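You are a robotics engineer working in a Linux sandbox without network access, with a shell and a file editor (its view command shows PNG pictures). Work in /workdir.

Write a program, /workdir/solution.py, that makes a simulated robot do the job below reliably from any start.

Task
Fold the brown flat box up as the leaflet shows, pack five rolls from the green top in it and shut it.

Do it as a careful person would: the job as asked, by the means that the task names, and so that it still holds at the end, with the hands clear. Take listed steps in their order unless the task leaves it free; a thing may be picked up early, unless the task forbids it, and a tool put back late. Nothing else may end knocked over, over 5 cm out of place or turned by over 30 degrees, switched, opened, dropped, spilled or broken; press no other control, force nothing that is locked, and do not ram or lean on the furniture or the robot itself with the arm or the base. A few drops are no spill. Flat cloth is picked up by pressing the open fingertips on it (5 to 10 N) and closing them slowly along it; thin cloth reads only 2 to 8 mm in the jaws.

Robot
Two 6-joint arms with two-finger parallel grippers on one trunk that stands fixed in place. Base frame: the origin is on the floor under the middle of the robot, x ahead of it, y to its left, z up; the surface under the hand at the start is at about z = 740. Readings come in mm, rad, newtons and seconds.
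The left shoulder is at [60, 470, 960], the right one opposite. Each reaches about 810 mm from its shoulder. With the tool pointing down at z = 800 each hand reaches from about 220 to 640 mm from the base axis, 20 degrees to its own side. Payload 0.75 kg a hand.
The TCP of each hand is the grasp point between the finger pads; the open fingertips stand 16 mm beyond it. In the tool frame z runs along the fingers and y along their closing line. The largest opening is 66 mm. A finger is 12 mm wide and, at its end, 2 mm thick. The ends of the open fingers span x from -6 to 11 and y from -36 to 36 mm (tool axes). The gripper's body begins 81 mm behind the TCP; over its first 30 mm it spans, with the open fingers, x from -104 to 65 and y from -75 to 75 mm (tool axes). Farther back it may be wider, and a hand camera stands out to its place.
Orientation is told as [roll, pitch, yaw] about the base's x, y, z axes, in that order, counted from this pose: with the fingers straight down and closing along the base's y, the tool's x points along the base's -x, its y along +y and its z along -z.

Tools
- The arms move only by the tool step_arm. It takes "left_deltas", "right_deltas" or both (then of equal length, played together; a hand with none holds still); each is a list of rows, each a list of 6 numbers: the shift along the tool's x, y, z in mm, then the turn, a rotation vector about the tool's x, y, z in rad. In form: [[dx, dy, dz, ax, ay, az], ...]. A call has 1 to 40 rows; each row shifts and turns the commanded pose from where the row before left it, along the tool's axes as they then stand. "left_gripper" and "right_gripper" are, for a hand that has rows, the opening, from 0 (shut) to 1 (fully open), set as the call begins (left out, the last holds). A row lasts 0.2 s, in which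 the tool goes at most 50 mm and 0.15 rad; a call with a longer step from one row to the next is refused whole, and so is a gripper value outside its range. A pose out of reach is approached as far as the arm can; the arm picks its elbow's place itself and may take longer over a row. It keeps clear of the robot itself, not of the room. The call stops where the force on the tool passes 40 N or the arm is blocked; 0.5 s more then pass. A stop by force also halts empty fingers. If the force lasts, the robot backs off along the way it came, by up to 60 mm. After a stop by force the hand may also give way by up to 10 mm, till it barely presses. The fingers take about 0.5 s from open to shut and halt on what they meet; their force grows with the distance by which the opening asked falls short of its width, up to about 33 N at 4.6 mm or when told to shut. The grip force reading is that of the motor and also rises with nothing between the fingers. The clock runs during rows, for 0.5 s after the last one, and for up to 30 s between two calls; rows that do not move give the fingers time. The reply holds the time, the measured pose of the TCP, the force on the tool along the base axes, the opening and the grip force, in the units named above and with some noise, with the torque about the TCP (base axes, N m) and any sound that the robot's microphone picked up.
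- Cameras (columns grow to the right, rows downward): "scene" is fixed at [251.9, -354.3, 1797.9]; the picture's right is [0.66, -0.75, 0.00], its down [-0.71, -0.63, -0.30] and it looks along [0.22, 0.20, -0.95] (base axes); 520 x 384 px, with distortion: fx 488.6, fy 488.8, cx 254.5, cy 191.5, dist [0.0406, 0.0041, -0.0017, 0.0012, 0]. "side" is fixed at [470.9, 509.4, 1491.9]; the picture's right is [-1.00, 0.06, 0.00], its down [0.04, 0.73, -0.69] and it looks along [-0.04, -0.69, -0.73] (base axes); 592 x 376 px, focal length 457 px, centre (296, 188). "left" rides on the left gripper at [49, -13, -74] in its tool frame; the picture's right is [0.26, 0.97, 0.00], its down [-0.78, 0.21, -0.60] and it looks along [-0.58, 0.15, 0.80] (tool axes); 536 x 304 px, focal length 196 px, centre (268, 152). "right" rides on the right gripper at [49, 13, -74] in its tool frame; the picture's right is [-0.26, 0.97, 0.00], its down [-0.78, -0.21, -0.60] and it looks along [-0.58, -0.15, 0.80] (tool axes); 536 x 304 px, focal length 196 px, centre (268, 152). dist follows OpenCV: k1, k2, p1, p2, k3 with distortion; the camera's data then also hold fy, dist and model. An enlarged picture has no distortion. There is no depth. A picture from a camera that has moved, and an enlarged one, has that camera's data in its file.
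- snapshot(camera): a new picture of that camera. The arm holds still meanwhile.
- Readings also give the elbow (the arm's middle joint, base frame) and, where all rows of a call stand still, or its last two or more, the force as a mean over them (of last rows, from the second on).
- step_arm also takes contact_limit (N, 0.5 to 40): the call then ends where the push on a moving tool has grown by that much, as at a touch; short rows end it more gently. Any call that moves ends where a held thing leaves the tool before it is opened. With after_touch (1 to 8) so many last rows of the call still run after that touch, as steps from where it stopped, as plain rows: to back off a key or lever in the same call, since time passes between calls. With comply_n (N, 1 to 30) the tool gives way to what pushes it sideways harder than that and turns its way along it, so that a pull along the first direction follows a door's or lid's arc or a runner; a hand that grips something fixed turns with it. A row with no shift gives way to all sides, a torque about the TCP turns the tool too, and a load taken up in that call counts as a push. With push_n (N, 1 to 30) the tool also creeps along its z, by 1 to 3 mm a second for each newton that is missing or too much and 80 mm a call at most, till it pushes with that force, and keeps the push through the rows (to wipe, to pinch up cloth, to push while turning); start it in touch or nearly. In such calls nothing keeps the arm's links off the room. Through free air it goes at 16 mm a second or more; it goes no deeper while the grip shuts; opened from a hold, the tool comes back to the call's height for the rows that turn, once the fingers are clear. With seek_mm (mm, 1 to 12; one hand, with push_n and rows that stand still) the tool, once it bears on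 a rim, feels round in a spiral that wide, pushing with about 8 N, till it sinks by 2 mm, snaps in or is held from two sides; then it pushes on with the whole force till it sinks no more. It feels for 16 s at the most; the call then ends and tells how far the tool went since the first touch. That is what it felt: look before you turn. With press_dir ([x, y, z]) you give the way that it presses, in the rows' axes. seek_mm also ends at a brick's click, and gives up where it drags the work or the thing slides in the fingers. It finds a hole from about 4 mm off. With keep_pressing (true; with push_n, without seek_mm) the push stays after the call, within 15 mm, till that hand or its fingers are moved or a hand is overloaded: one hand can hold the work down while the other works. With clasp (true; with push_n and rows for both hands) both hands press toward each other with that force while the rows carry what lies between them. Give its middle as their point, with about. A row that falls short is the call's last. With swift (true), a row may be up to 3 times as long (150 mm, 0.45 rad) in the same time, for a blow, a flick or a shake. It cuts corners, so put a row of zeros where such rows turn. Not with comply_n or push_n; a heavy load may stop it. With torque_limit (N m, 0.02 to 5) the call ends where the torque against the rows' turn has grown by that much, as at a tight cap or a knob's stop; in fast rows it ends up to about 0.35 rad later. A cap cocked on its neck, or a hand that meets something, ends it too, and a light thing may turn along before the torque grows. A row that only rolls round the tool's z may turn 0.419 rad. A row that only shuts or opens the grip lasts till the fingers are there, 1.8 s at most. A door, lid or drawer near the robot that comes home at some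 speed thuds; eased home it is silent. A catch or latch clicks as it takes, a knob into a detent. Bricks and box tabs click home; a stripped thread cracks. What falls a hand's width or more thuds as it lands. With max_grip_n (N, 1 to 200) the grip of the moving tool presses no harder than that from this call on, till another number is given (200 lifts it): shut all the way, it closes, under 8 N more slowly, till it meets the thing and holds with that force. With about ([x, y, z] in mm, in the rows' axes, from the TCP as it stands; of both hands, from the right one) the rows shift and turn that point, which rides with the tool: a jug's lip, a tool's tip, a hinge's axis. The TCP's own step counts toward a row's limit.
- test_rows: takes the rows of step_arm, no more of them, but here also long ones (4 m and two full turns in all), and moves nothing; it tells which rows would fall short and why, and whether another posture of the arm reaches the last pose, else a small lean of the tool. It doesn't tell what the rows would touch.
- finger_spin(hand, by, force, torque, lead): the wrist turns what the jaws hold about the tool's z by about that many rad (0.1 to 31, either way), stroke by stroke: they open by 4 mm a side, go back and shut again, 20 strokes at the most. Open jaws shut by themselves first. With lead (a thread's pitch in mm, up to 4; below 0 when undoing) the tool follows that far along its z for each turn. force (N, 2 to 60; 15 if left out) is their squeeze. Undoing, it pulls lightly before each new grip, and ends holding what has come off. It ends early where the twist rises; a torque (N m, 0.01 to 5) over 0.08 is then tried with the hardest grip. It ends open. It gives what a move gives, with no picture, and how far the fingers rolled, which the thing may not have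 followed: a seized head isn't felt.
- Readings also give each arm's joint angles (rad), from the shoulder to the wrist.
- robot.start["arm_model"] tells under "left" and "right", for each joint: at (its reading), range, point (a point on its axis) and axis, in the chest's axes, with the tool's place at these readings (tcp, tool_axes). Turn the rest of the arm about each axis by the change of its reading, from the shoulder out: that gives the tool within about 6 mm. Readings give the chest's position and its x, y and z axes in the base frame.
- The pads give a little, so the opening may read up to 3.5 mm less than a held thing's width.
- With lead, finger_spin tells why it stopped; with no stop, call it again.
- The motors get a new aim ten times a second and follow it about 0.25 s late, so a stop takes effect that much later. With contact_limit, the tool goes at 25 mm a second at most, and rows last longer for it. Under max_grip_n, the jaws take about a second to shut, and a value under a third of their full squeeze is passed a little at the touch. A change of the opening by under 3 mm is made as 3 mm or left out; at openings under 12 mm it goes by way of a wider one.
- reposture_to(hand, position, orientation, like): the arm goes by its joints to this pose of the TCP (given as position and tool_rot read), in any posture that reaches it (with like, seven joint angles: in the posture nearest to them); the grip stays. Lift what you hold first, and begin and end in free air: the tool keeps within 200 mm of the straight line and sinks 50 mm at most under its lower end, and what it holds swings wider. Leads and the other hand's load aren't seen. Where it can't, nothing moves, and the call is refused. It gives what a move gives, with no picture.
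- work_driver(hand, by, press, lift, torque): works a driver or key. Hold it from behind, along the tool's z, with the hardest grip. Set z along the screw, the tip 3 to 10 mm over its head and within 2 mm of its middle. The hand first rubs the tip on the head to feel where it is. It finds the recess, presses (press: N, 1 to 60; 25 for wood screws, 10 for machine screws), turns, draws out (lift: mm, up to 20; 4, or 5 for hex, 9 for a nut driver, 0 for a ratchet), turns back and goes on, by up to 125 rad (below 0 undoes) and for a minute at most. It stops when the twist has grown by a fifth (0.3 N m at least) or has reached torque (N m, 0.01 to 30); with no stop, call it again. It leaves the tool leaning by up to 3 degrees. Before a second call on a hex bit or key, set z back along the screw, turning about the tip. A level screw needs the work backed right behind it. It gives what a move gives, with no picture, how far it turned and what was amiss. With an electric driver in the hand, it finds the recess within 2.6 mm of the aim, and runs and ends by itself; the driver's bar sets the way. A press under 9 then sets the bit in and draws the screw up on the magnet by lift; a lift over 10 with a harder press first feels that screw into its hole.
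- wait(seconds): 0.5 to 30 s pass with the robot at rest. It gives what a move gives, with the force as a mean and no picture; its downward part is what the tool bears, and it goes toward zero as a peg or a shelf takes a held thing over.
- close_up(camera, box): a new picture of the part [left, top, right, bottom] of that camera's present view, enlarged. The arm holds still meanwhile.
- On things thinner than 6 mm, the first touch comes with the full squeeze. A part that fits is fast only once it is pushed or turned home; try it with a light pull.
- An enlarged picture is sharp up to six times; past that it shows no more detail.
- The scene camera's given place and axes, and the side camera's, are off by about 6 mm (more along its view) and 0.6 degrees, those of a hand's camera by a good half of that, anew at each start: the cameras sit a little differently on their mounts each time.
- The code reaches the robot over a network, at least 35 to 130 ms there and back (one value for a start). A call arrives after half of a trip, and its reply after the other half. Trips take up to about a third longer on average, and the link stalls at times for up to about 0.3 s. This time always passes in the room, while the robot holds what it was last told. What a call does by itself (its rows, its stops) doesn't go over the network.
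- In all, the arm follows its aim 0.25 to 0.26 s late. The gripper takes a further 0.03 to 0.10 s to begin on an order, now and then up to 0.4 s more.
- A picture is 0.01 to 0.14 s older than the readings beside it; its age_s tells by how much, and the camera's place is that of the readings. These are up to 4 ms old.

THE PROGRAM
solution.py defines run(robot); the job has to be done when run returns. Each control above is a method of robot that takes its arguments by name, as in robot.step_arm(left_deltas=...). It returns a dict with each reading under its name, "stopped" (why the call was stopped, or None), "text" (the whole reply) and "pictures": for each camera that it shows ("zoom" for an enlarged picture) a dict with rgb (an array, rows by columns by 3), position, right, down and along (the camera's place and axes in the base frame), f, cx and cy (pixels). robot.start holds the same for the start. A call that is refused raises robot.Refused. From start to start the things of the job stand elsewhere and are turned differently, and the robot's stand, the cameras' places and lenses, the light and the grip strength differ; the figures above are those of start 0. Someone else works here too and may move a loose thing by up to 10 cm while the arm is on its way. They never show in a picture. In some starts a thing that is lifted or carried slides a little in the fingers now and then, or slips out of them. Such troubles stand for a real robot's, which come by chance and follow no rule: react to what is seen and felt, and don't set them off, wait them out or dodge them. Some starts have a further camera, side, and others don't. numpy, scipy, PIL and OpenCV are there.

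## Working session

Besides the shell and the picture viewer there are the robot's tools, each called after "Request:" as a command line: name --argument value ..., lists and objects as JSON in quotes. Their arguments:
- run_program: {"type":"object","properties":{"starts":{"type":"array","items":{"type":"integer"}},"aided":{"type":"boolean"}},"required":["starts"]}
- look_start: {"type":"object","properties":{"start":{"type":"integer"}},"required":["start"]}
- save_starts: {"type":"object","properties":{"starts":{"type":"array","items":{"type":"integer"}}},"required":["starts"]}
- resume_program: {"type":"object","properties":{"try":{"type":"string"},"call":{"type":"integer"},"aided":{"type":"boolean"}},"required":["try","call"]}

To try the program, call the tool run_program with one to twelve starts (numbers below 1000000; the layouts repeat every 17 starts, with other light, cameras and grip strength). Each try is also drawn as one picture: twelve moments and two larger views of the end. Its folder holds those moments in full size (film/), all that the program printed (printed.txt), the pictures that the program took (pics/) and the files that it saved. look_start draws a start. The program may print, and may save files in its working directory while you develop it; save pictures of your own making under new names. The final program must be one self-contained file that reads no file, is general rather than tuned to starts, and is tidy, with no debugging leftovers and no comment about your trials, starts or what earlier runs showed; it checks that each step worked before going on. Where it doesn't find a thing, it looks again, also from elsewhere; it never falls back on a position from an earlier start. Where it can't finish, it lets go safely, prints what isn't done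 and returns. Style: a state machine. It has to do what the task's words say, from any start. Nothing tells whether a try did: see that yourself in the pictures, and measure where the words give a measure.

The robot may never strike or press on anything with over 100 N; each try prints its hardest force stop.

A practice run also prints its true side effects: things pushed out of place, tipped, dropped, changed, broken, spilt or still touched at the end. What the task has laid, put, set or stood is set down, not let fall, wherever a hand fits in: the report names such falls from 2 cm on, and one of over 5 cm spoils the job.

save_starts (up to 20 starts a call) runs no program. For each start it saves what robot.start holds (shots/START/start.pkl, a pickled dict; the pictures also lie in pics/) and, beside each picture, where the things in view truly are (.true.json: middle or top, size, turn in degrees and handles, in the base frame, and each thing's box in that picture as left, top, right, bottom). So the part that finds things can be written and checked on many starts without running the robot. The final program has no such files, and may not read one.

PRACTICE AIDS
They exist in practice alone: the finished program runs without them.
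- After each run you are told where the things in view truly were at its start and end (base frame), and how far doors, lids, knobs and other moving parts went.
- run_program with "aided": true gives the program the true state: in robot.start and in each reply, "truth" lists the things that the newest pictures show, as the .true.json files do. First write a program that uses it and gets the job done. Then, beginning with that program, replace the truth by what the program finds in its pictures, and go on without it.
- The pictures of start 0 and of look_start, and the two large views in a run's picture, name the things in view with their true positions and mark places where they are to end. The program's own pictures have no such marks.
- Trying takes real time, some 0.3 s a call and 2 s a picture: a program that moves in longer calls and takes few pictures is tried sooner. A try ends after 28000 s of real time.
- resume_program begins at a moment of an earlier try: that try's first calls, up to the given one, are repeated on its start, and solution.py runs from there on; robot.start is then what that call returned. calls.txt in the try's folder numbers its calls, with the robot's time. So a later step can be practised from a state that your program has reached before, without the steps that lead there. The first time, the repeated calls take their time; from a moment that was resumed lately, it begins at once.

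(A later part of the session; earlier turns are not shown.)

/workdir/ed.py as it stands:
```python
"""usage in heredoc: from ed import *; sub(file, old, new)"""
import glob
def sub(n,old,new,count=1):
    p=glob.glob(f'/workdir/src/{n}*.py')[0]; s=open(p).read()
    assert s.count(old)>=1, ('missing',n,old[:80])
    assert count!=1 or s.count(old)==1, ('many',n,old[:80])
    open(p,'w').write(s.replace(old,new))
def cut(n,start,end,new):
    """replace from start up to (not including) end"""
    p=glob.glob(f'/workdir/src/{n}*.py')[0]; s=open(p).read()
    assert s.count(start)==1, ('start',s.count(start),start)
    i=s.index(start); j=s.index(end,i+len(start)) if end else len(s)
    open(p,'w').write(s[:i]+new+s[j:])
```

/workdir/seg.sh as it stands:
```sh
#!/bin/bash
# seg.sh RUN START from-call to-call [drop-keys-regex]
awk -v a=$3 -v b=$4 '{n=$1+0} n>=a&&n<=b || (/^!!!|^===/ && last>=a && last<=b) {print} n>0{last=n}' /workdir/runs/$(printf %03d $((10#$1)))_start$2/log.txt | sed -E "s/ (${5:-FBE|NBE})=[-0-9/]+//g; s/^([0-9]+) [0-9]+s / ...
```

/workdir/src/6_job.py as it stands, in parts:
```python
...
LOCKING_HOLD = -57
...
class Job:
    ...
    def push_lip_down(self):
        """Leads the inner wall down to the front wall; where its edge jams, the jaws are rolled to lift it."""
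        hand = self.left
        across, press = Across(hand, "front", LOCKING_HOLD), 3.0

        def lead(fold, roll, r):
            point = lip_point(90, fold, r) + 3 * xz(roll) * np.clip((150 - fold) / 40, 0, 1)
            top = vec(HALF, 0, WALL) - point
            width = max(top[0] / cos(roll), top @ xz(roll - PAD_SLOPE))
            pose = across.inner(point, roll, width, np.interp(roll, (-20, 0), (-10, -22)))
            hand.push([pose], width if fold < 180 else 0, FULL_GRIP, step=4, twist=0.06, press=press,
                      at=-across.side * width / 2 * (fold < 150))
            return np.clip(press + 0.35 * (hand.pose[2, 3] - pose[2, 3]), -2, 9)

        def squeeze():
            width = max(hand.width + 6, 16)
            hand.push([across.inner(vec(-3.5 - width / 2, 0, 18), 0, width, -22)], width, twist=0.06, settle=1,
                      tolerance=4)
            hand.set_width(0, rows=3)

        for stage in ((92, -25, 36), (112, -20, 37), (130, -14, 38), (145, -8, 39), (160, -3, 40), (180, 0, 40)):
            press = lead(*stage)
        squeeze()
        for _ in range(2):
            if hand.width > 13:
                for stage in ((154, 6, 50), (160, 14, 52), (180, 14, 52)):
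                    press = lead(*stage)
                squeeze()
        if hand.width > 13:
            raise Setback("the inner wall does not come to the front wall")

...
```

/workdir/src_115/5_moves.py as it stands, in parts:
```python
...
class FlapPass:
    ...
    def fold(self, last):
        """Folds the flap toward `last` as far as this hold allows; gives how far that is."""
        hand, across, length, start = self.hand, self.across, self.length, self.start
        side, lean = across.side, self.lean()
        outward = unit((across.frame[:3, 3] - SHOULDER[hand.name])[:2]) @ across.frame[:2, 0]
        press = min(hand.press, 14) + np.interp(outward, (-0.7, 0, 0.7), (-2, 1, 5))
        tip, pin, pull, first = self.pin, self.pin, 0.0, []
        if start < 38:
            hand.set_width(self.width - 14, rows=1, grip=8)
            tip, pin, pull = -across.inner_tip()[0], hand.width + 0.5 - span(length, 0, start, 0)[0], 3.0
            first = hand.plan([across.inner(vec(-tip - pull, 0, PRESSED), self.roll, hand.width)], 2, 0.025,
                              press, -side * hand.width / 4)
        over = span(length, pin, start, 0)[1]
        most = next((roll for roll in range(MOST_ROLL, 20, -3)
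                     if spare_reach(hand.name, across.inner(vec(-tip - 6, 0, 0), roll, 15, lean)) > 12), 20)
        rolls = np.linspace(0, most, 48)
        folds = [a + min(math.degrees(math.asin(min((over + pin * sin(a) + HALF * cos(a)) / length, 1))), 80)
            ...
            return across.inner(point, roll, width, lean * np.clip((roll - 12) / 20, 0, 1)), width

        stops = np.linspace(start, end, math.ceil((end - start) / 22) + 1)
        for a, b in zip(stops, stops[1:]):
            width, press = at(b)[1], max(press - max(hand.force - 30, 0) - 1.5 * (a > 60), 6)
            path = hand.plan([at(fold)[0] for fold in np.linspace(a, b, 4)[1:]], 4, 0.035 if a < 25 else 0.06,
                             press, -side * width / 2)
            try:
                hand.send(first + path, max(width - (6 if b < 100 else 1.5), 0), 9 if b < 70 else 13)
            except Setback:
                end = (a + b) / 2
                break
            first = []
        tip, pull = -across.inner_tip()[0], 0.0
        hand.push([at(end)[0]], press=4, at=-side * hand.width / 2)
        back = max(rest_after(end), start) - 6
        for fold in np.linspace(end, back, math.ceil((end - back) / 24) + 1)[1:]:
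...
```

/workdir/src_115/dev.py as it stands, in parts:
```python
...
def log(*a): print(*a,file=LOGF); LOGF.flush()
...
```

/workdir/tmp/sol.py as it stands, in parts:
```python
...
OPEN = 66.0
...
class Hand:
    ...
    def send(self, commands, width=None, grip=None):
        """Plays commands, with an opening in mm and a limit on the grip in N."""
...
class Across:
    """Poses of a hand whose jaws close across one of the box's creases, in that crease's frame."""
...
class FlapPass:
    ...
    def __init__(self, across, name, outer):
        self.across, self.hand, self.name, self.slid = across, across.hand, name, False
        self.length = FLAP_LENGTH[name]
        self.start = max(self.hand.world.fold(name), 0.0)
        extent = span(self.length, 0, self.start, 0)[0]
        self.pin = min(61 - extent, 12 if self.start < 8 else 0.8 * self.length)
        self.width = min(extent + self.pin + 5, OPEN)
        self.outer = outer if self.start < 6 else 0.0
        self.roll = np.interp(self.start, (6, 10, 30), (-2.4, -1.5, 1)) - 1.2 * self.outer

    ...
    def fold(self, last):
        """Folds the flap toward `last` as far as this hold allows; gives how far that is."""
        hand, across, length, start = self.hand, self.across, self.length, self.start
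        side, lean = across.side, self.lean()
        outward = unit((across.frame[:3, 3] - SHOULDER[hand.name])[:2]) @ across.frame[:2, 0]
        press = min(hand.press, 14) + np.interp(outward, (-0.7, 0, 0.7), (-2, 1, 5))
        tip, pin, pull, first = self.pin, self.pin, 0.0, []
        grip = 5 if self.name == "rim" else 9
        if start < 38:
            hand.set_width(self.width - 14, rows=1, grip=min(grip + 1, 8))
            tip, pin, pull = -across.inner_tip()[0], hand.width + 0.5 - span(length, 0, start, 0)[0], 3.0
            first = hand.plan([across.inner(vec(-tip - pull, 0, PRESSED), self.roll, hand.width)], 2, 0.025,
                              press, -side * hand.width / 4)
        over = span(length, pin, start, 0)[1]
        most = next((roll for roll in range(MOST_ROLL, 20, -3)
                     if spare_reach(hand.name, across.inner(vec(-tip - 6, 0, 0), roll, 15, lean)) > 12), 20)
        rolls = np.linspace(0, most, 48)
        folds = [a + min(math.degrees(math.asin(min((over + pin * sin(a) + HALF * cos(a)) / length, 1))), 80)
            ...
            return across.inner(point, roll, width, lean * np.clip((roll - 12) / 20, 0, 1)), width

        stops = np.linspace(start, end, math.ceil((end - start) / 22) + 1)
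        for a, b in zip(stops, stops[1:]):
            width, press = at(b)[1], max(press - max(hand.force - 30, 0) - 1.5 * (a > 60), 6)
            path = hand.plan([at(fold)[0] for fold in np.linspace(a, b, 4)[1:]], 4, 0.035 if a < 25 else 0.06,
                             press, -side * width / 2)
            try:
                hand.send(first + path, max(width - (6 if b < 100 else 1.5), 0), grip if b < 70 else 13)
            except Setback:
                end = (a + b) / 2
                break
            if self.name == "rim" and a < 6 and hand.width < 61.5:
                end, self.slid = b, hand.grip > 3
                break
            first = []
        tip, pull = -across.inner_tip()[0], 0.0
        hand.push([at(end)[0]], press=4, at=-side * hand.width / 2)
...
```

```bash
cd /workdir && python3 - <<'E'
from ed import *
sub(6,'''        """Presses the rim flat, close to its crease, and leads the inner wall down to the front wall. Where the
        wall's edge jams, the jaws are rolled to lift it."""
''','''        """Leads the inner wall down to the front wall; where its edge jams, the jaws are rolled to lift it."""
''')
sub(6,'''        for press, *stage in ((3, 92, -25, 28), (6, 105, -22, 16), (12, 125, -18, 15), (6, 120, -16, 26)):
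            lead(*stage)
        for stage in ((130, -14, 38), (145, -8, 39), (160, -3, 40), (180, 0, 40)):
            press = lead(*stage)
''','''        for stage in ((92, -25, 36), (112, -20, 37), (130, -14, 38), (145, -8, 39), (160, -3, 40), (180, 0, 40)):
            press = lead(*stage)
''')
sub(6,'''        across = Across(hand, "front", LOCKING_HOLD)
''','''        across, press = Across(hand, "front", LOCKING_HOLD), 3.0
''')
sub(5,'''9 if b < 70 else 13)''','''grip if b < 70 else 13)''')
sub(5,'''        tip, pin, pull, first = self.pin, self.pin, 0.0, []
''','''        tip, pin, pull, first = self.pin, self.pin, 0.0, []
        grip = 5 if self.name == "rim" else 9
''')
sub(5,'''rows=1, grip=8)''','''rows=1, grip=min(grip + 1, 8))''')
E
diff src/6_job.py src_115/6_job.py; ./build.py dev 117/182@lip. 117/173@lip. 117/183@lip. 117/205@lip. 117/208@lip. 117/178@lip. 117/218@lip. truth=0 setbacks=1 stop=back_ears
```

```text
231c231
<         hand, reached, outer = self.right, 0.0, 0.0
---
>         hand, reached = self.right, 0.0
236c236
<             work = FlapPass(across, name, outer)
---
>             work = FlapPass(across, name)
239c239
<             work = FlapPass(across, name, outer)
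---
>             work = FlapPass(across, name)
242d241
<             outer = np.clip(outer + (-0.25 if work.slid else 0.4), -0.5, 1.2)
resume 117_start182 lip.249 249
resume 117_start173 lip.243 243
resume 117_start183 lip.256 256
resume 117_start205 lip.279 279
resume 117_start208 lip.270 270
resume 117_start178 lip.256 256
resume 117_start218 lip.253 253
```

Request:
resume_program --try "117_start182" --call 249 --aided true

```text
start 182: the program ran to its end; ended at 538 s after 101 calls; force stops 0; side effects: none; picture: runs/120_start182/film.png
truly, at the start (base frame, mm): brown flat box middle [404.0, -219.0, 741.0], turned 168.0 degrees; roll middle [339.0, 84.0, 750.0], turned -14.0 degrees; brown flat box inside top [404.0, -221.0, 743.0], turned 168.0 degrees; roll middle [298.0, -11.0, 750.0], turned -103.0 degrees; roll middle [433.0, 36.0, 750.0], turned 9.0 degrees; roll middle [454.0, 170.0, 750.0], turned 45.0 degrees; roll middle [556.0, 2.0, 750.0], turned 101.0 degrees; brown flat box inner wall middle [438.0, -55.0, 741.0], turned to -0.0 degrees (shut 90.0, open 0.0); brown flat box wall top middle [432.0, -84.0, 741.0], turned to -0.0 degrees (shut 90.0, open 0.0); brown flat box right side middle [274.0, -193.0, 741.0], turned to 0.0 degrees (shut 90.0, open 0.0); brown flat box front wall middle [426.0, -113.0, 741.0], turned to -0.0 degrees (shut 90.0, open 0.0); brown flat box right front ear middle [296.0, -87.0, 741.0], turned to -0.0 degrees (shut 90.0, open 0.0); brown flat box back wall middle [383.0, -325.0, 741.0], turned to -0.0 degrees (shut 90.0, open 0.0); brown flat box right back ear middle [253.0, -298.0, 741.0], turned to 0.0 degrees (shut 90.0, open 0.0); brown flat box left side middle [535.0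, -246.0, 741.0], turned to 0.0 degrees (shut 90.0, open 0.0); brown flat box left front ear middle [556.0, -141.0, 741.0], turned to -0.0 degrees (shut 90.0, open 0.0)
truly, at the end (base frame, mm): brown flat box middle [438.0, -316.0, 742.0], turned -175.0 degrees; roll middle [285.0, 210.0, 750.0], turned -9.0 degrees; brown flat box inside top [438.0, -318.0, 743.0], turned -175.0 degrees; roll middle [351.0, 211.0, 750.0], turned 15.0 degrees; roll middle [412.0, 221.0, 750.0], turned 124.0 degrees; roll middle [505.0, 212.0, 750.0], turned -50.0 degrees; roll middle [454.0, 170.0, 750.0], turned 45.0 degrees; brown flat box right front ear middle [316.0, -219.0, 767.0], turned to 0.4 degrees (shut 90.0, open 0.0); brown flat box right side middle [325.0, -326.0, 767.0], turned to 75.9 degrees (shut 90.0, open 0.0); brown flat box front wall middle [429.0, -208.0, 742.0], turned to -0.1 degrees (shut 90.0, open 0.0); brown flat box wall top middle [426.0, -179.0, 743.0], turned to 21.1 degrees (shut 90.0, open 0.0); brown flat box inner wall middle [424.0, -152.0, 753.0], turned to -0.1 degrees (shut 90.0, open 0.0); brown flat box left front ear middle [541.0, -200.0, 767.0], turned to 0.3 degrees (shut 90.0, open 0.0); brown flat box left side middle [551.0, -307.0, 767.0], turned to 75.5 degrees (shut 90.0, open 0.0); brown flat box right back ear middle [334.0, -433.0, 767.0], turned to 0.4 degrees (shut 90.0, open 0.0); brown flat box back wall middle [447.0, -424.0, 741.0], turned to 0.0 degrees (shut 90.0, open 0.0)
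truly, parts that move: brown flat box inner wall turns from 90 (shut) to 0 (open) degrees: -0 at the start, -1.5 to 14.6 on the way, -0.1 at the end; brown flat box wall top turns from 90 (shut) to 0 (open) degrees: -0 at the start, -0 to 49.3 on the way, 21.1 at the end; brown flat box right side turns from 90 (shut) to 0 (open) degrees: 0 at the start, 0 to 139.9 on the way, 75.9 at the end; brown flat box front wall turns from 90 (shut) to 0 (open) degrees: -0 at the start, -0.2 to 1.9 on the way, -0.1 at the end; brown flat box right front ear turns from 90 (shut) to 0 (open) degrees: -0 at the start, -11.6 to 0.4 on the way, 0.4 at the end; brown flat box back wall turns from 90 (shut) to 0 (open) degrees: -0 at the start, -0 to 0.4 on the way, 0 at the end; brown flat box right back ear turns from 90 (shut) to 0 (open) degrees: 0 at the start, -11.6 to 0.5 on the way, 0.4 at the end; brown flat box left side turns from 90 (shut) to 0 (open) degrees: 0 at the start, 0 to 140.2 on the way, 75.5 at the end
```

Request:
resume_program --try "117_start173" --call 243 --aided true

```text
start 173: the program ran to its end; ended at 602 s after 162 calls; force stops 0; side effects: none; picture: runs/121_start173/film.png
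truly, at the start (base frame, mm): brown flat box middle [439.0, -175.0, 741.0], turned -178.0 degrees; roll middle [385.0, 89.0, 750.0], turned -90.0 degrees; brown flat box inside top [439.0, -176.0, 743.0], turned -178.0 degrees; roll middle [476.0, 84.0, 750.0], turned 18.0 degrees; roll middle [625.0, 83.0, 750.0], turned 81.0 degrees; roll middle [556.0, 180.0, 750.0], turned 83.0 degrees; roll middle [418.0, 168.0, 750.0], turned -23.0 degrees; brown flat box right front ear middle [303.0, -71.0, 741.0], turned to -0.0 degrees (shut 90.0, open 0.0); brown flat box right side middle [306.0, -179.0, 741.0], turned to 0.0 degrees (shut 90.0, open 0.0); brown flat box front wall middle [436.0, -66.0, 741.0], turned to -0.0 degrees (shut 90.0, open 0.0); brown flat box wall top middle [435.0, -37.0, 741.0], turned to -0.0 degrees (shut 90.0, open 0.0); brown flat box inner wall middle [434.0, -7.0, 741.0], turned to -0.0 degrees (shut 90.0, open 0.0); brown flat box right back ear middle [309.0, -286.0, 741.0], turned to 0.0 degrees (shut 90.0, open 0.0); brown flat box back wall middle [442.0, -283.0, 741.0], turned to -0.0 degrees (shut 90.0, open 0.0); brown flat box left front ear middle [568.0, -63.0, 741.0], turned to -0.0 degrees (shut 90.0, open 0.0); brown flat box left side middle [572.0, -171.0, 741.0], turned to 0.0 degrees (shut 90.0, open 0.0)
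truly, at the end (base frame, mm): brown flat box middle [428.0, -325.0, 742.0], turned 178.0 degrees; roll middle [334.0, 209.0, 750.0], turned -84.0 degrees; brown flat box inside top [428.0, -327.0, 743.0], turned 178.0 degrees; roll middle [470.0, 209.0, 750.0], turned 48.0 degrees; roll middle [392.0, 230.0, 750.0], turned 89.0 degrees; roll middle [556.0, 180.0, 750.0], turned 83.0 degrees; roll middle [418.0, 168.0, 750.0], turned -23.0 degrees; brown flat box right front ear middle [319.0, -213.0, 767.0], turned to 0.2 degrees (shut 90.0, open 0.0); brown flat box right side middle [315.0, -321.0, 767.0], turned to 74.3 degrees (shut 90.0, open 0.0); brown flat box front wall middle [432.0, -217.0, 742.0], turned to -0.1 degrees (shut 90.0, open 0.0); brown flat box wall top middle [433.0, -187.0, 743.0], turned to 23.0 degrees (shut 90.0, open 0.0); brown flat box inner wall middle [434.0, -160.0, 754.0], turned to -0.2 degrees (shut 90.0, open 0.0); brown flat box left front ear middle [547.0, -222.0, 767.0], turned to 0.0 degrees (shut 90.0, open 0.0); brown flat box left side middle [543.0, -329.0, 767.0], turned to 72.3 degrees (shut 90.0, open 0.0); brown flat box right back ear middle [311.0, -428.0, 767.0], turned to 0.2 degrees (shut 90.0, open 0.0); brown flat box back wall middle [424.0, -433.0, 741.0], turned to 0.0 degrees (shut 90.0, open 0.0)
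truly, parts that move: brown flat box right front ear turns from 90 (shut) to 0 (open) degrees: -0 at the start, -9.4 to 0.2 on the way, 0.2 at the end; brown flat box right side turns from 90 (shut) to 0 (open) degrees: 0 at the start, 0 to 139.2 on the way, 74.3 at the end; brown flat box front wall turns from 90 (shut) to 0 (open) degrees: -0 at the start, -0.6 to 0.6 on the way, -0.1 at the end; brown flat box wall top turns from 90 (shut) to 0 (open) degrees: -0 at the start, -0.6 to 52 on the way, 23 at the end; brown flat box inner wall turns from 90 (shut) to 0 (open) degrees: -0 at the start, -1.6 to 14.3 on the way, -0.2 at the end; brown flat box right back ear turns from 90 (shut) to 0 (open) degrees: 0 at the start, -9.4 to 0.2 on the way, 0.2 at the end; brown flat box back wall turns from 90 (shut) to 0 (open) degrees: -0 at the start, -0 to 2 on the way, 0 at the end; brown flat box left front ear turns from 90 (shut) to 0 (open) degrees: -0 at the start, -8.5 to 0.2 on the way, 0 at the end
```

Request:
resume_program --try "117_start183" --call 256 --aided true

```text
start 183: the program ran to its end; ended at 511 s after 84 calls; force stops 0; side effects: none; picture: runs/122_start183/film.png
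truly, at the start (base frame, mm): brown flat box middle [479.0, -197.0, 741.0], turned 167.0 degrees; roll middle [503.0, 82.0, 750.0], turned 87.0 degrees; brown flat box inside top [478.0, -199.0, 743.0], turned 167.0 degrees; roll middle [321.0, 63.0, 750.0], turned -100.0 degrees; roll middle [521.0, 210.0, 750.0], turned 50.0 degrees; roll middle [374.0, 165.0, 750.0], turned -63.0 degrees; roll middle [406.0, 54.0, 750.0], turned 21.0 degrees; brown flat box right front ear middle [372.0, -63.0, 741.0], turned to -0.0 degrees (shut 90.0, open 0.0); brown flat box right side middle [349.0, -168.0, 741.0], turned to 0.0 degrees (shut 90.0, open 0.0); brown flat box inner wall middle [515.0, -34.0, 741.0], turned to -0.0 degrees (shut 90.0, open 0.0); brown flat box wall top middle [509.0, -62.0, 741.0], turned to -0.0 degrees (shut 90.0, open 0.0); brown flat box right back ear middle [325.0, -273.0, 741.0], turned to 0.0 degrees (shut 90.0, open 0.0); brown flat box front wall middle [502.0, -92.0, 741.0], turned to -0.0 degrees (shut 90.0, open 0.0); brown flat box back wall middle [455.0, -303.0, 741.0], turned to -0.0 degrees (shut 90.0, open 0.0); brown flat box right lid wing middle [312.0, -380.0, 741.0], turned to 0.0 degrees (shut 90.0, open 0.0)
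truly, at the end (base frame, mm): brown flat box middle [450.0, -298.0, 742.0], turned -174.0 degrees; roll middle [292.0, 209.0, 750.0], turned -68.0 degrees; brown flat box inside top [450.0, -299.0, 743.0], turned -174.0 degrees; roll middle [352.0, 208.0, 750.0], turned 86.0 degrees; roll middle [421.0, 209.0, 750.0], turned -79.0 degrees; roll middle [588.0, 208.0, 750.0], turned 47.0 degrees; roll middle [521.0, 210.0, 750.0], turned 50.0 degrees; brown flat box right front ear middle [325.0, -202.0, 767.0], turned to -0.3 degrees (shut 90.0, open 0.0); brown flat box right side middle [336.0, -309.0, 767.0], turned to 73.2 degrees (shut 90.0, open 0.0); brown flat box front wall middle [439.0, -190.0, 742.0], turned to -0.1 degrees (shut 90.0, open 0.0); brown flat box wall top middle [436.0, -160.0, 743.0], turned to 21.8 degrees (shut 90.0, open 0.0); brown flat box inner wall middle [433.0, -133.0, 754.0], turned to -0.2 degrees (shut 90.0, open 0.0); brown flat box left front ear middle [552.0, -179.0, 767.0], turned to -1.0 degrees (shut 90.0, open 0.0); brown flat box left side middle [562.0, -286.0, 767.0], turned to 76.6 degrees (shut 90.0, open 0.0); brown flat box right back ear middle [346.0, -416.0, 767.0], turned to -0.3 degrees (shut 90.0, open 0.0); brown flat box back wall middle [460.0, -405.0, 741.0], turned to 0.0 degrees (shut 90.0, open 0.0)
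truly, parts that move: brown flat box right front ear turns from 90 (shut) to 0 (open) degrees: -0 at the start, -6.9 to -0 on the way, -0.3 at the end; brown flat box right side turns from 90 (shut) to 0 (open) degrees: 0 at the start, 0 to 137.9 on the way, 73.2 at the end; brown flat box inner wall turns from 90 (shut) to 0 (open) degrees: -0 at the start, -1.5 to 14.6 on the way, -0.2 at the end; brown flat box wall top turns from 90 (shut) to 0 (open) degrees: -0 at the start, -0.1 to 51.1 on the way, 21.8 at the end; brown flat box right back ear turns from 90 (shut) to 0 (open) degrees: 0 at the start, -6.8 to 0.1 on the way, -0.3 at the end; brown flat box front wall turns from 90 (shut) to 0 (open) degrees: -0 at the start, -0.8 to 1.3 on the way, -0.1 at the end; brown flat box back wall turns from 90 (shut) to 0 (open) degrees: -0 at the start, -0.3 to 1.1 on the way, 0 at the end; brown flat box right lid wing turns from 90 (shut) to 0 (open) degrees: 0 at the start, 0 to 0.2 on the way, 0.2 at the end
```

```bash
cd /workdir; python3 lip2.py '12[0-2]*' | cut -c1-200
```

```text
120_start182 
    D F-2 | L11/66 L18/66 [w66 g7 F18 i0 r0 y-1] [w65 g4 F12 i10 r10 y-4] -> i0 r1 f0 
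    D F-3 | L12/65 L18/65 [w64 g5 F15 i0 r0 y-1] [w63 g6 F11 i10 r10 y-3] -> i-2 r4 f0 
    D F-3 | L12/64 L22/64 [w63 g6 F23 i-1 r4 y-1] [w62 g4 F13 i8 r15 y-4] [w61 g5 F16 i15 r25 y-9] [w59 g5 F31 i14 r41 y-11] [w59 g4 F3 i12 r42 y-16] -> i-1 r16 f0 
    D F-4 | L13/66 L23/66 [w66 g6 F22 i0 r18 y-3] [w64 g7 F11 i5 r28 y-6] [w62 g6 F15 i10 r38 y-10] [w59 g4 F29 i13 r49 y-13] [w65 g1 F10 i0 r21 y-26] -> i0 r21 f0
121_start173 
    D F-1 | L11/66 L20/66 [w66 g6 F18 i0 r1 y-1] [w65 g4 F12 i10 r10 y-4] -> i0 r1 f0 
    D F-1 | L11/65 L22/65 [w65 g6 F22 i0 r1 y-1] [w64 g4 F12 i10 r11 y-4] -> i0 r1 f0 
    D F-2 | L11/64 L21/64 [w64 g6 F19 i0 r0 y+0] [w63 g4 F11 i10 r11 y-3] -> i0 r1 f0 
    D F-2 | L15/65 L18/65 [w63 g4 F18 i0 r0 y+0] [w61 g5 F13 i10 r11 y-3] [w64 g1 F6 i0 r0 y-4] -> i0 r0 f0 
    D F-3 | L11/64 L18/64 [w63 g6 F18 i0 r0 y+0] [w62 g4 F12 i10 r11 y-3] -> i-2 r3 f0 
    D F-2 | L13/66 L17/66 [w65 g5 F16 i-1 r3 y+0] [w64 g6 F12 i9 r14 y-2] [w62 g6 F15 i14 r26 y-6] [w60 g5 F27 i14 r41 y-8] [w60 g6 F7 i14 r44 y-9] -> i-1 r16 f0 
    D F-2 | L15/66 L21/66 [w65 g6 F21 i0 r17 y-2] [w64 g6 F11 i5 r28 y-4] [w61 g5 F14 i10 r39 y-8] [w58 g5 F29 i13 r52 y-9] [w54 g1 F2 i9 r47 y-17] -> i0 r23 f0
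122_start183 
    D F-1 | L10/66 L16/66 [w66 g7 F17 i0 r1 y+0] [w65 g4 F12 i10 r10 y-5] [w63 g3 F17 i15 r22 y-8] -> i-2 r5 f0 
    D F-2 | L13/65 L22/64 [w64 g6 F22 i-1 r5 y+0] [w63 g4 F12 i7 r16 y-3] [w62 g3 F17 i14 r26 y-8] [w60 g6 F30 i14 r43 y-9] -> i-1 r15 f0 
    D F-2 | L13/66 L23/66 [w66 g6 F23 i0 r17 y-2] [w64 g6 F12 i5 r28 y-4] [w62 g4 F15 i10 r38 y-9] [w59 g2 F29 i13 r51 y-9] [w53 g1 F-0 i8 r45 y-22] [w53 g1 F3 i9 r45 y-22] -> i0 r22 f0
```

```bash
cd /workdir && python3 - <<'E'
from ed import *
sub(5,'''        grip = 5 if self.name == "rim" else 9
''','')
sub(5,'''rows=1, grip=min(grip + 1, 8))''','''rows=1, grip=8)''')
sub(5,'''            try:
                hand.send(first + path, max(width - (6 if b < 100 else 1.5), 0), grip if b < 70 else 13)''','''            grip = 5 if self.name == "rim" and a > 30 else 9 if b < 70 else 13
            try:
                hand.send(first + path, max(width - (6 if b < 100 else 1.5), 0), grip)''')
E
for s in 208; do grep -n "SETBACK lid_flaps" runs/117_start$s/log.txt | cut -c1-260; done; for r in 117_start208 115_start214; do n=$(grep -B1 "SETBACK lid_flaps" runs/$r/log.txt | grep -oE "^[0-9]+ " | head -2); for k in $n; do ./seg.sh ${r%%_*} ${r##*start} $((k-6)) $k "FBE|NBE|NFE|FFE|FS|NS|front|inner|rim" 140; echo; done; done
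```

```text
576:!!! SETBACK lid_flaps stopped in row 4 (right hand): the force on the tool passed its limit at 45 N (the readings are from after the stop); the commanded pose is now the measured one send:896 <- move:922 <- land:1075 <- fold_flap:1456 <- lid_flaps:1867
595:!!! SETBACK lid_flaps stopped in row 4 (right hand): the force on the tool passed its limit at 44 N (the readings are from after the stop); the commanded pose is now the measured one send:896 <- move:922 <- land:1075 <- fold_flap:1456 <- lid_flaps:1867
565 SEE right measure_flap ok clash 0.00 0.9s box 431 -104 0.8 err [-6.   0.1 -0.2] NW=89/83
566 measure_flap R8 tip -47,-287,109 miss 1,-0,-3 w66 g0 F-10,-2,2 | FW=1 NW=83 box 437 -104 1 
567 SEE right measure_flap ok clash 0.00 0.6s box 430 -104 1.0 err [-7.2 -0.1 -0. ] NW=85/83
568 fold_flap R4 tip -87,-228,61 miss 0,-1,0 w42 g0 F3,-0,6 | FW=1 NW=83 box 437 -104 1 
569 SEE right fold_flap ok clash 0.01 0.2s box 429 -105 1.0 err [-7.6 -0.5 -0. ] 
570 land R1 tip -87,-227,60 miss 1,-0,-0 w42 g0 F4,3,0 | FW=1 NW=83 box 437 -104 1 
571 land R4 tip -83,-227,45 miss 4,0,39 w42 g1 F2,0,6 | FW=1 NW=88 box 437 -104 1 [force]
!!! SETBACK lid_flaps stopped in row 4 (right hand): the force on the tool passed its limit at 45 N (the readings are from after the stop); 

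580 measure_flap R8 tip -48,-286,110 miss -1,1,-1 w66 g0 F-9,-1,2 | FW=1 NW=80 box 437 -104 1 
581 SEE right measure_flap ok clash 0.00 0.7s box 430 -104 0.9 err [-6.9  0.3 -0.1] NW=81/80
582 fold_flap R4 tip -88,-226,60 miss 1,1,-0 w45 g0 F2,0,6 | FW=1 NW=80 box 437 -104 1 
583 SEE right fold_flap ok clash 0.01 0.2s box 430 -104 1.0 err [-7.1 -0.1 -0. ] 
584 land R1 tip -88,-226,59 miss 0,1,-1 w45 g0 F3,2,2 | FW=1 NW=80 box 437 -104 1 
585 land R1 tip -91,-228,58 miss -2,-1,-2 w45 g0 F8,4,-4 | FW=1 NW=80 box 437 -104 1 
586 land R4 tip -85,-226,45 miss 4,1,38 w45 g0 F3,1,7 | FW=1 NW=84 box 437 -104 1 [force]
!!! SETBACK lid_flaps stopped in row 4 (right hand): the force on the tool passed its limit at 44 N (the readings are from after the stop); 

591 measure_flap R8 tip -47,-289,108 miss -0,-2,-4 w66 g0 F-10,-1,2 | FW=1 NW=77 box 445 -104 1 
592 SEE right measure_flap ok clash 0.00 0.6s box 441 -105 0.4 err [-4.5 -1.2 -0.6] NW=85/77
593 fold_flap R4 tip -89,-227,59 miss -2,-0,-2 w42 g0 F3,-0,6 | FW=1 NW=77 box 445 -104 1 
594 SEE right fold_flap ok clash 0.02 0.1s box 440 -106 0.3 err [-4.6 -2.  -0.7]
595 land R1 tip -91,-227,57 miss -1,-0,-3 w42 g0 F9,3,-2 | FW=1 NW=77 box 445 -104 1 
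596 land R1 tip -91,-227,57 miss -2,0,-3 w42 g0 F7,3,-5 | FW=1 NW=77 box 445 -104 1 
597 land R4 tip -88,-226,45 miss 2,1,38 w43 g1 F-2,-2,8 | FW=1 NW=79 box 445 -104 1 [force]
!!! SETBACK lid_flaps stopped in row 4 (right hand): the force on the tool passed its limit at 47 N (the readings are from after the stop); 

606 measure_flap R8 tip -47,-288,111 miss 0,-1,-1 w66 g0 F-9,-1,2 | FW=1 NW=75 box 445 -104 1 
607 SEE right measure_flap ok clash 0.00 0.8s box 441 -105 0.3 err [-4.1 -1.4 -0.7] tuck=5/0 NW=77/75
608 fold_flap R4 tip -90,-228,58 miss 1,-1,-1 w48 g0 F2,0,6 | FW=1 NW=75 box 445 -104 1 
609 SEE right fold_flap ok clash 0.01 0.1s box 440 -106 0.3 err [-4.6 -2.  -0.7] tuck=5/0
610 land R1 tip -90,-229,57 miss 0,-2,-3 w48 g0 F5,3,2 | FW=1 NW=75 box 445 -104 1 
611 land R1 tip -91,-229,56 miss -0,-2,-3 w48 g0 F8,3,-2 | FW=1 NW=75 box 445 -104 1 
612 land R4 tip -90,-227,43 miss 1,-0,37 w49 g2 F-2,-1,9 | FW=1 NW=74 box 445 -104 1 [force]
!!! SETBACK lid_flaps stopped in row 4 (right hand): the force on the tool passed its limit at 47 N (the readings are from after the stop); 
```

```bash
cd /workdir && python3 - <<'E'
from ed import *
sub(5,'''min(extent + self.pin + 5, OPEN)''','''min(extent + self.pin + (5 if self.start < 38 else 11), OPEN)''')
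E
cat > pk.sh <<'E'
#!/bin/bash
# pk.sh dir [before] [after]: lines round pack setbacks
grep -B${2:-8} -A${3:-0} "SETBACK ${S:-pack}" runs/$1/log.txt | sed -E 's/ (FBE|NBE|NFE|FFE|FS|NS|front|inner|rim|FW|NW|tuck|back|lid)=[-0-9/]+//g; s/^([0-9]+) [0-9]+s /\1 /; s/:[0-9]{4}//g' | cut -c1-${C:-140}
E
chmod +x pk.sh; for r in 117_start182 117_start183 115_start202 115_start214 115_start182; do echo "#### $r"; ./pk.sh $r 5; done
```

```text
#### 117_start182
851 set_down L3 tip 50,-45,84 miss 1,-1,5 w60 g0 F0,0,-7 | box 391 19 -1 
852 rolls_in_box L8 tip -40,83,124 miss 0,-2,-1 w66 g0 F9,-12,-2 | box 391 19 -1 
853 SEE left rolls_in_box ok clash 0.01 0.1s box 394 20 0.1 err [2.7 1.1 1.1]
854 carry L8 tip -42,187,54 miss 0,-1,2 w66 g0 F2,-1,5 | box 391 19 -1 
856 carry L9 tip -46,210,53 miss 0,-0,1 w66 g0 F2,-1,4 | box 391 19 -1 
!!! SETBACK pack a roll is not where it was carry <- pack
#### 117_start183
731 park R14 tip -104,-662,243 miss 1,0,-1 w66 g0 F-7,5,-5 | box 400 65 0 
=== MARK pack.731 real 618
732 rolls_in_box L14 tip -40,83,126 miss 0,-2,1 w66 g0 F10,-9,-3 | box 400 65 0 
733 SEE left rolls_in_box ok clash 0.01 0.3s box 395 64 0.7 err [-5.3 -0.5  0.7]
734 carry L8 tip -107,144,52 miss -0,1,0 w66 g0 F2,0,6 | box 400 65 0 
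!!! SETBACK pack a roll is not where it was carry <- pack
#### 115_start202
717 park R14 tip -112,-622,245 miss -1,0,1 w66 g0 F-8,4,-5 | box 393 25 1 
=== MARK pack.717 real 606
718 rolls_in_box L14 tip -41,83,127 miss -1,-2,2 w66 g0 F11,-11,-0 | box 393 25 1 
719 SEE left rolls_in_box ok clash 0.01 0.3s box 398 25 0.6 err [ 4.8 -0.5 -0.4]
720 carry L14 tip -67,184,55 miss 1,-0,3 w66 g0 F2,-3,4 | box 393 25 1 
!!! SETBACK pack a roll cannot be carried to its place carry <- pack
--
731 carry L8 tip -113,146,54 miss 2,-1,2 w66 g0 F3,-2,4 | box 393 25 1 
733 carry L1 tip -115,149,30 miss 2,0,1 w66 g0 F1,-2,5 | box 393 25 1 
734 carry L2 tip -111,144,20 miss 6,-4,13 w66 g0 F-4,6,28 | box 393 25 1 
   stop; stopped in row 1 (left hand): the force on the tool passed its limit at 43 N (the readings are from after the stop); the commanded 
735 carry L1 tip -110,143,21 miss 6,-5,13 w66 g0 F-1,1,6 | box 393 25 1 [stopped: stopped in row 1 (left hand): the force on the tool passed
!!! SETBACK pack stopped in row 1 (left hand): the force on the tool passed its limit at 43 N (the readings are from after the stop); the co
#### 115_start214
836 park R14 tip -117,-622,246 miss 1,1,2 w66 g0 F-7,4,-5 | box 406 27 1 
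=== MARK pack.836 real 660
837 rolls_in_box L14 tip -39,83,126 miss 1,-2,1 w66 g0 F11,-12,-1 | box 406 27 1 
838 SEE left rolls_in_box ok clash 0.01 0.2s box 403 26 1.0 err [-3.1 -1.4  0. ]
839 carry L8 tip -52,144,55 miss 3,2,3 w66 g0 F2,-3,4 | box 406 27 1 
!!! SETBACK pack a roll cannot be carried to its place carry <- pack
#### 115_start182
747 carry L1 tip -42,189,31 miss 1,-1,2 w66 g0 F2,-3,4 | box 391 18 -2 
748 carry L1 tip -43,190,28 miss 1,-0,-1 w66 g0 F1,-2,5 | box 391 18 -2 
749 carry L2 tip -42,192,8 miss 1,2,1 w66 g0 F2,-2,5 | box 391 18 -2 
750 carry L1 tip -43,191,6 miss -0,1,-1 w66 g0 F-5,6,4 | box 391 18 -2 
751 carry L2 tip -43,191,6 miss 0,1,-1 w0 g18 F-5,6,2 | box 391 18 -2 
!!! SETBACK pack the roll is not in the jaws carry <- pack
```

```bash
cd /workdir && ls runs/117_start183/pics | tail -8; ls runs/117_start183/pics | wc -l; grep -n "snapshot\|close_up" runs/117_start183/calls.txt | awk '$1+0>730' | head -5; cat src/2_vision.py | sed -n '/^def find_rolls/,$p'; cat lk.py
```

```text
896_left.json
896_left.png
927_left.json
927_left.png
937_left.json
937_left.png
939_zoom.json
939_zoom.png
286
733:733 1170.5 s snapshot
735:735 1173.1 s snapshot
739:739 1179.5 s snapshot
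741:741 1183.4 s snapshot
744:744 1191.5 s snapshot
def find_rolls(view, low, high, floor=TABLE_Z, cell=1.5):
    """Middles of the white rolls that lie flat between two corners, the clearest first."""
    grid = level_grid(np.subtract(low, 40), np.add(high, 40), cell, floor + ROLL_HEIGHT)
    white, seen = view.from_above(view.white, grid)
    card, _ = view.from_above(view.card, grid)
    offsets = level_grid((-39, -39), (39.1, 39.1), cell, 0)
    radius, angle = np.hypot(offsets[..., 0], offsets[..., 1]), np.arctan2(offsets[..., 1], offsets[..., 0])

    def mean(layer, inner, outer, part=True):
        area = ((radius >= inner) & (radius < outer) & part).astype(np.float32)
        return cv2.filter2D(layer.astype(np.float32), -1, area / area.sum(), borderType=cv2.BORDER_CONSTANT)

    ring = np.sort([mean(white, 16, 26, np.cos(angle - k * math.pi / 4) > 0.92) for k in range(8)], 0)[1]
    contrast = np.minimum(ring - mean(white, 0, 10), ring - mean(white, 29, 37))
    valid = (mean(seen, 0, 37) > 0.99) & (mean(np.abs(card), 29, 39) > 0.3)
    sharp = np.where(valid & (contrast > 0.3), mean(white, 21, 27) - mean(white, 27.5, 33), 0)
    rolls = []
    while sharp.max() > 0.15:
        middle = grid[np.unravel_index(np.argmax(sharp), sharp.shape)]
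        distance = np.linalg.norm(grid - middle, axis=2)
        weights = np.where(distance < 5, np.maximum(sharp - 0.85 * sharp.max(), 0), 0)
        rolls.append(np.tensordot(weights, grid[..., :2], 2) / weights.sum())
        sharp[distance < 45] = 0
    return rolls


def fingertip_outline(side, width):
    """Points on the outline of one fingertip as its hand camera sees it, with the outline's direction (tool frame)."""
    a, b, c = (vec(x, side * (width / 2 + y), TIP[2]) for x, y in ((-2.1, 0), (7.2, 0), (7.2, 3.1)))
    from_a, from_c = vec(-0.35, side * 0.1, -1), vec(0.22, side * 0.39, -1)
    backs = np.arange(3, 30, 2.5)
    points = [a + (b - a) * t for t in (0.25, 0.4, 0.6, 0.75)]
    points += [a + from_a * t for t in backs] + [c + from_c * t for t in backs]
    return np.array(points), np.array([EX] * 4 + [-from_a] * len(backs) + [from_c] * len(backs))


def robust_step(misfit, jac, x, centre, prior, scale, noise=0.0):
    """Least squares with Cauchy weights and a Gaussian prior, linear about x; gives the estimate and its information."""
    y = x
    for _ in range(4):
        r = misfit + jac @ (y - x)
        w = 1 / (1 + (r / scale) ** 2) / max(scale, noise) ** 2
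        info = jac.T @ (jac * w[:, None]) + prior
        y = y - np.linalg.solve(info, jac.T @ (w * r) + prior @ (y - centre))
    return y, info


def fit_mount(view, mount, width):
    """The hand camera's true place on the tool, from where it sees the open fingertips; None if it doesn't see them."""
    x, sigma = np.zeros(6), vec(2.5, 2.5, 4, 0.005, 0.005, 0.005)
    for reach in (14, 8, 4, 2, 2):
        into, found = inverse(mount @ nudge(x)), []
        steps = np.arange(-reach - 3, reach + 3.01, 0.25)
        for side in (1, -1):
            points, ways = fingertip_outline(side, width)
            at = view.pixels(apply(into, points))
            along = view.pixels(apply(into, points + ways)) - at
            normals = side * along[:, ::-1] * (1, -1) / np.linalg.norm(along, axis=1)[:, None]
            lines = view.sample(view.light, at[:, None] + normals[:, None] * steps[:, None])
            for point, pixel, normal, line in zip(points, at, normals, lines):
                dark, bright = line[:-20], line[20:]
                score = np.where((dark < 0.55 * bright) & (dark < 70), (bright - dark) / (dark + 20), 0)
                j = int(np.argmax(score))
                if score[j] > 0.6:
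                    part = np.clip((bright[j] - line[j:j + 21]) / (bright[j] - dark[j]), 0, 1)
                    found.append((point, pixel + normal * (steps[j] + (part.sum() - 0.5) * 0.25), normal))
        if len(found) < 30:
            return None
        points, pixels, normals = (np.array(column) for column in zip(*found))

        def misfit(y):
            return ((view.pixels(apply(inverse(mount @ nudge(y)), points)) - pixels) * normals).sum(1)

        jac = np.column_stack([(misfit(x + e) - misfit(x)) / e.sum() for e in np.diag(sigma * 1e-3)])
        x, _ = robust_step(misfit(x), jac, x, np.zeros(6), np.diag(sigma ** -2), reach / 5)
    return mount @ nudge(x) if (np.abs(misfit(x)) < 0.5).sum() >= 36 else None
"""offline access to recorded looks"""
import sys,glob,pickle,os
sys.path.insert(0,'/workdir/tmp')
from sol import *
np.set_printoptions(linewidth=200,suppress=True,precision=1)
def looks(pattern):
    for f in sorted(glob.glob(f'/workdir/runs/{pattern}/looks.pkl')):
        with open(f,'rb') as h:
            while True:
                try: d=pickle.load(h)
                except EOFError: break
                d['run']=f.split('/')[-2]; yield d
def view_of(d):
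    p=dict(d['picture']); p['rgb']=np.ascontiguousarray(cv2.imdecode(p['rgb'],1)[:,:,::-1])
    v=View(d['name'],p); v.joints,v.mount,v.rgb=d['joints'],d['mount'],p['rgb']
    w=World(); w.x,w.cov=d['x'].copy(),d['cov'].copy(); v.pose=w.camera(v)
    if 'hidden' in d: v.hidden=np.unpackbits(d['hidden'])[:v.hidden.size].reshape(v.hidden.shape)
    elif d['name']!='scene': v.hide(v.pose@inverse(v.mount),{'pin':50,'bring':40}.get(d['where'].split(':')[0],66))
    return v,w
def draw(v,w,gain=1.3,scale=1.5,colour=(0,0,255)):
    im=cv2.resize(np.clip(v.rgb[:,:,::-1]*gain,0,255).astype(np.uint8),None,fx=scale,fy=scale,interpolation=cv2.INTER_CUBIC)
    if w is not None:
        im[cv2.resize(v.hidden,im.shape[1::-1])>0,0]=150
        fr=panel_frames(w.folds()); B=w.box_in(v)
        for n in PANELS:
            for p in edges_in_view(v,n,B@fr[n])[1]: cv2.circle(im,tuple(int(c) for c in (p+0.5)*scale),1,colour,-1)
    return im
def sheet(ims,cols=2,name='/workdir/tmp/m.png'):
    h,w=ims[0].shape[:2]; ims=[cv2.resize(i,(w,h)) for i in ims]
    while len(ims)%cols: ims.append(np.zeros_like(ims[0]))
    cv2.imwrite(name,np.vstack([np.hstack(ims[i:i+cols]) for i in range(0,len(ims),cols)]))
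if __name__=='__main__':
    ims=[]
    for a in sys.argv[1:]:
        run,ns=a.split(':')
        for d in looks(run.replace('/','_start')):
            if str(d['n']) in ns.split(','):
                v,w=view_of(d); w.x=d['after']; im=draw(v,None if os.environ.get('RAW') else w,float(os.environ.get('GAIN',1.3)),1.3); cv2.putText(im,f"{d['run']} {d['n']}",(5,15),0,0.5,(0,255,255)); ims.append(im)
    sheet(ims,2 if len(ims)>1 else 1)
```

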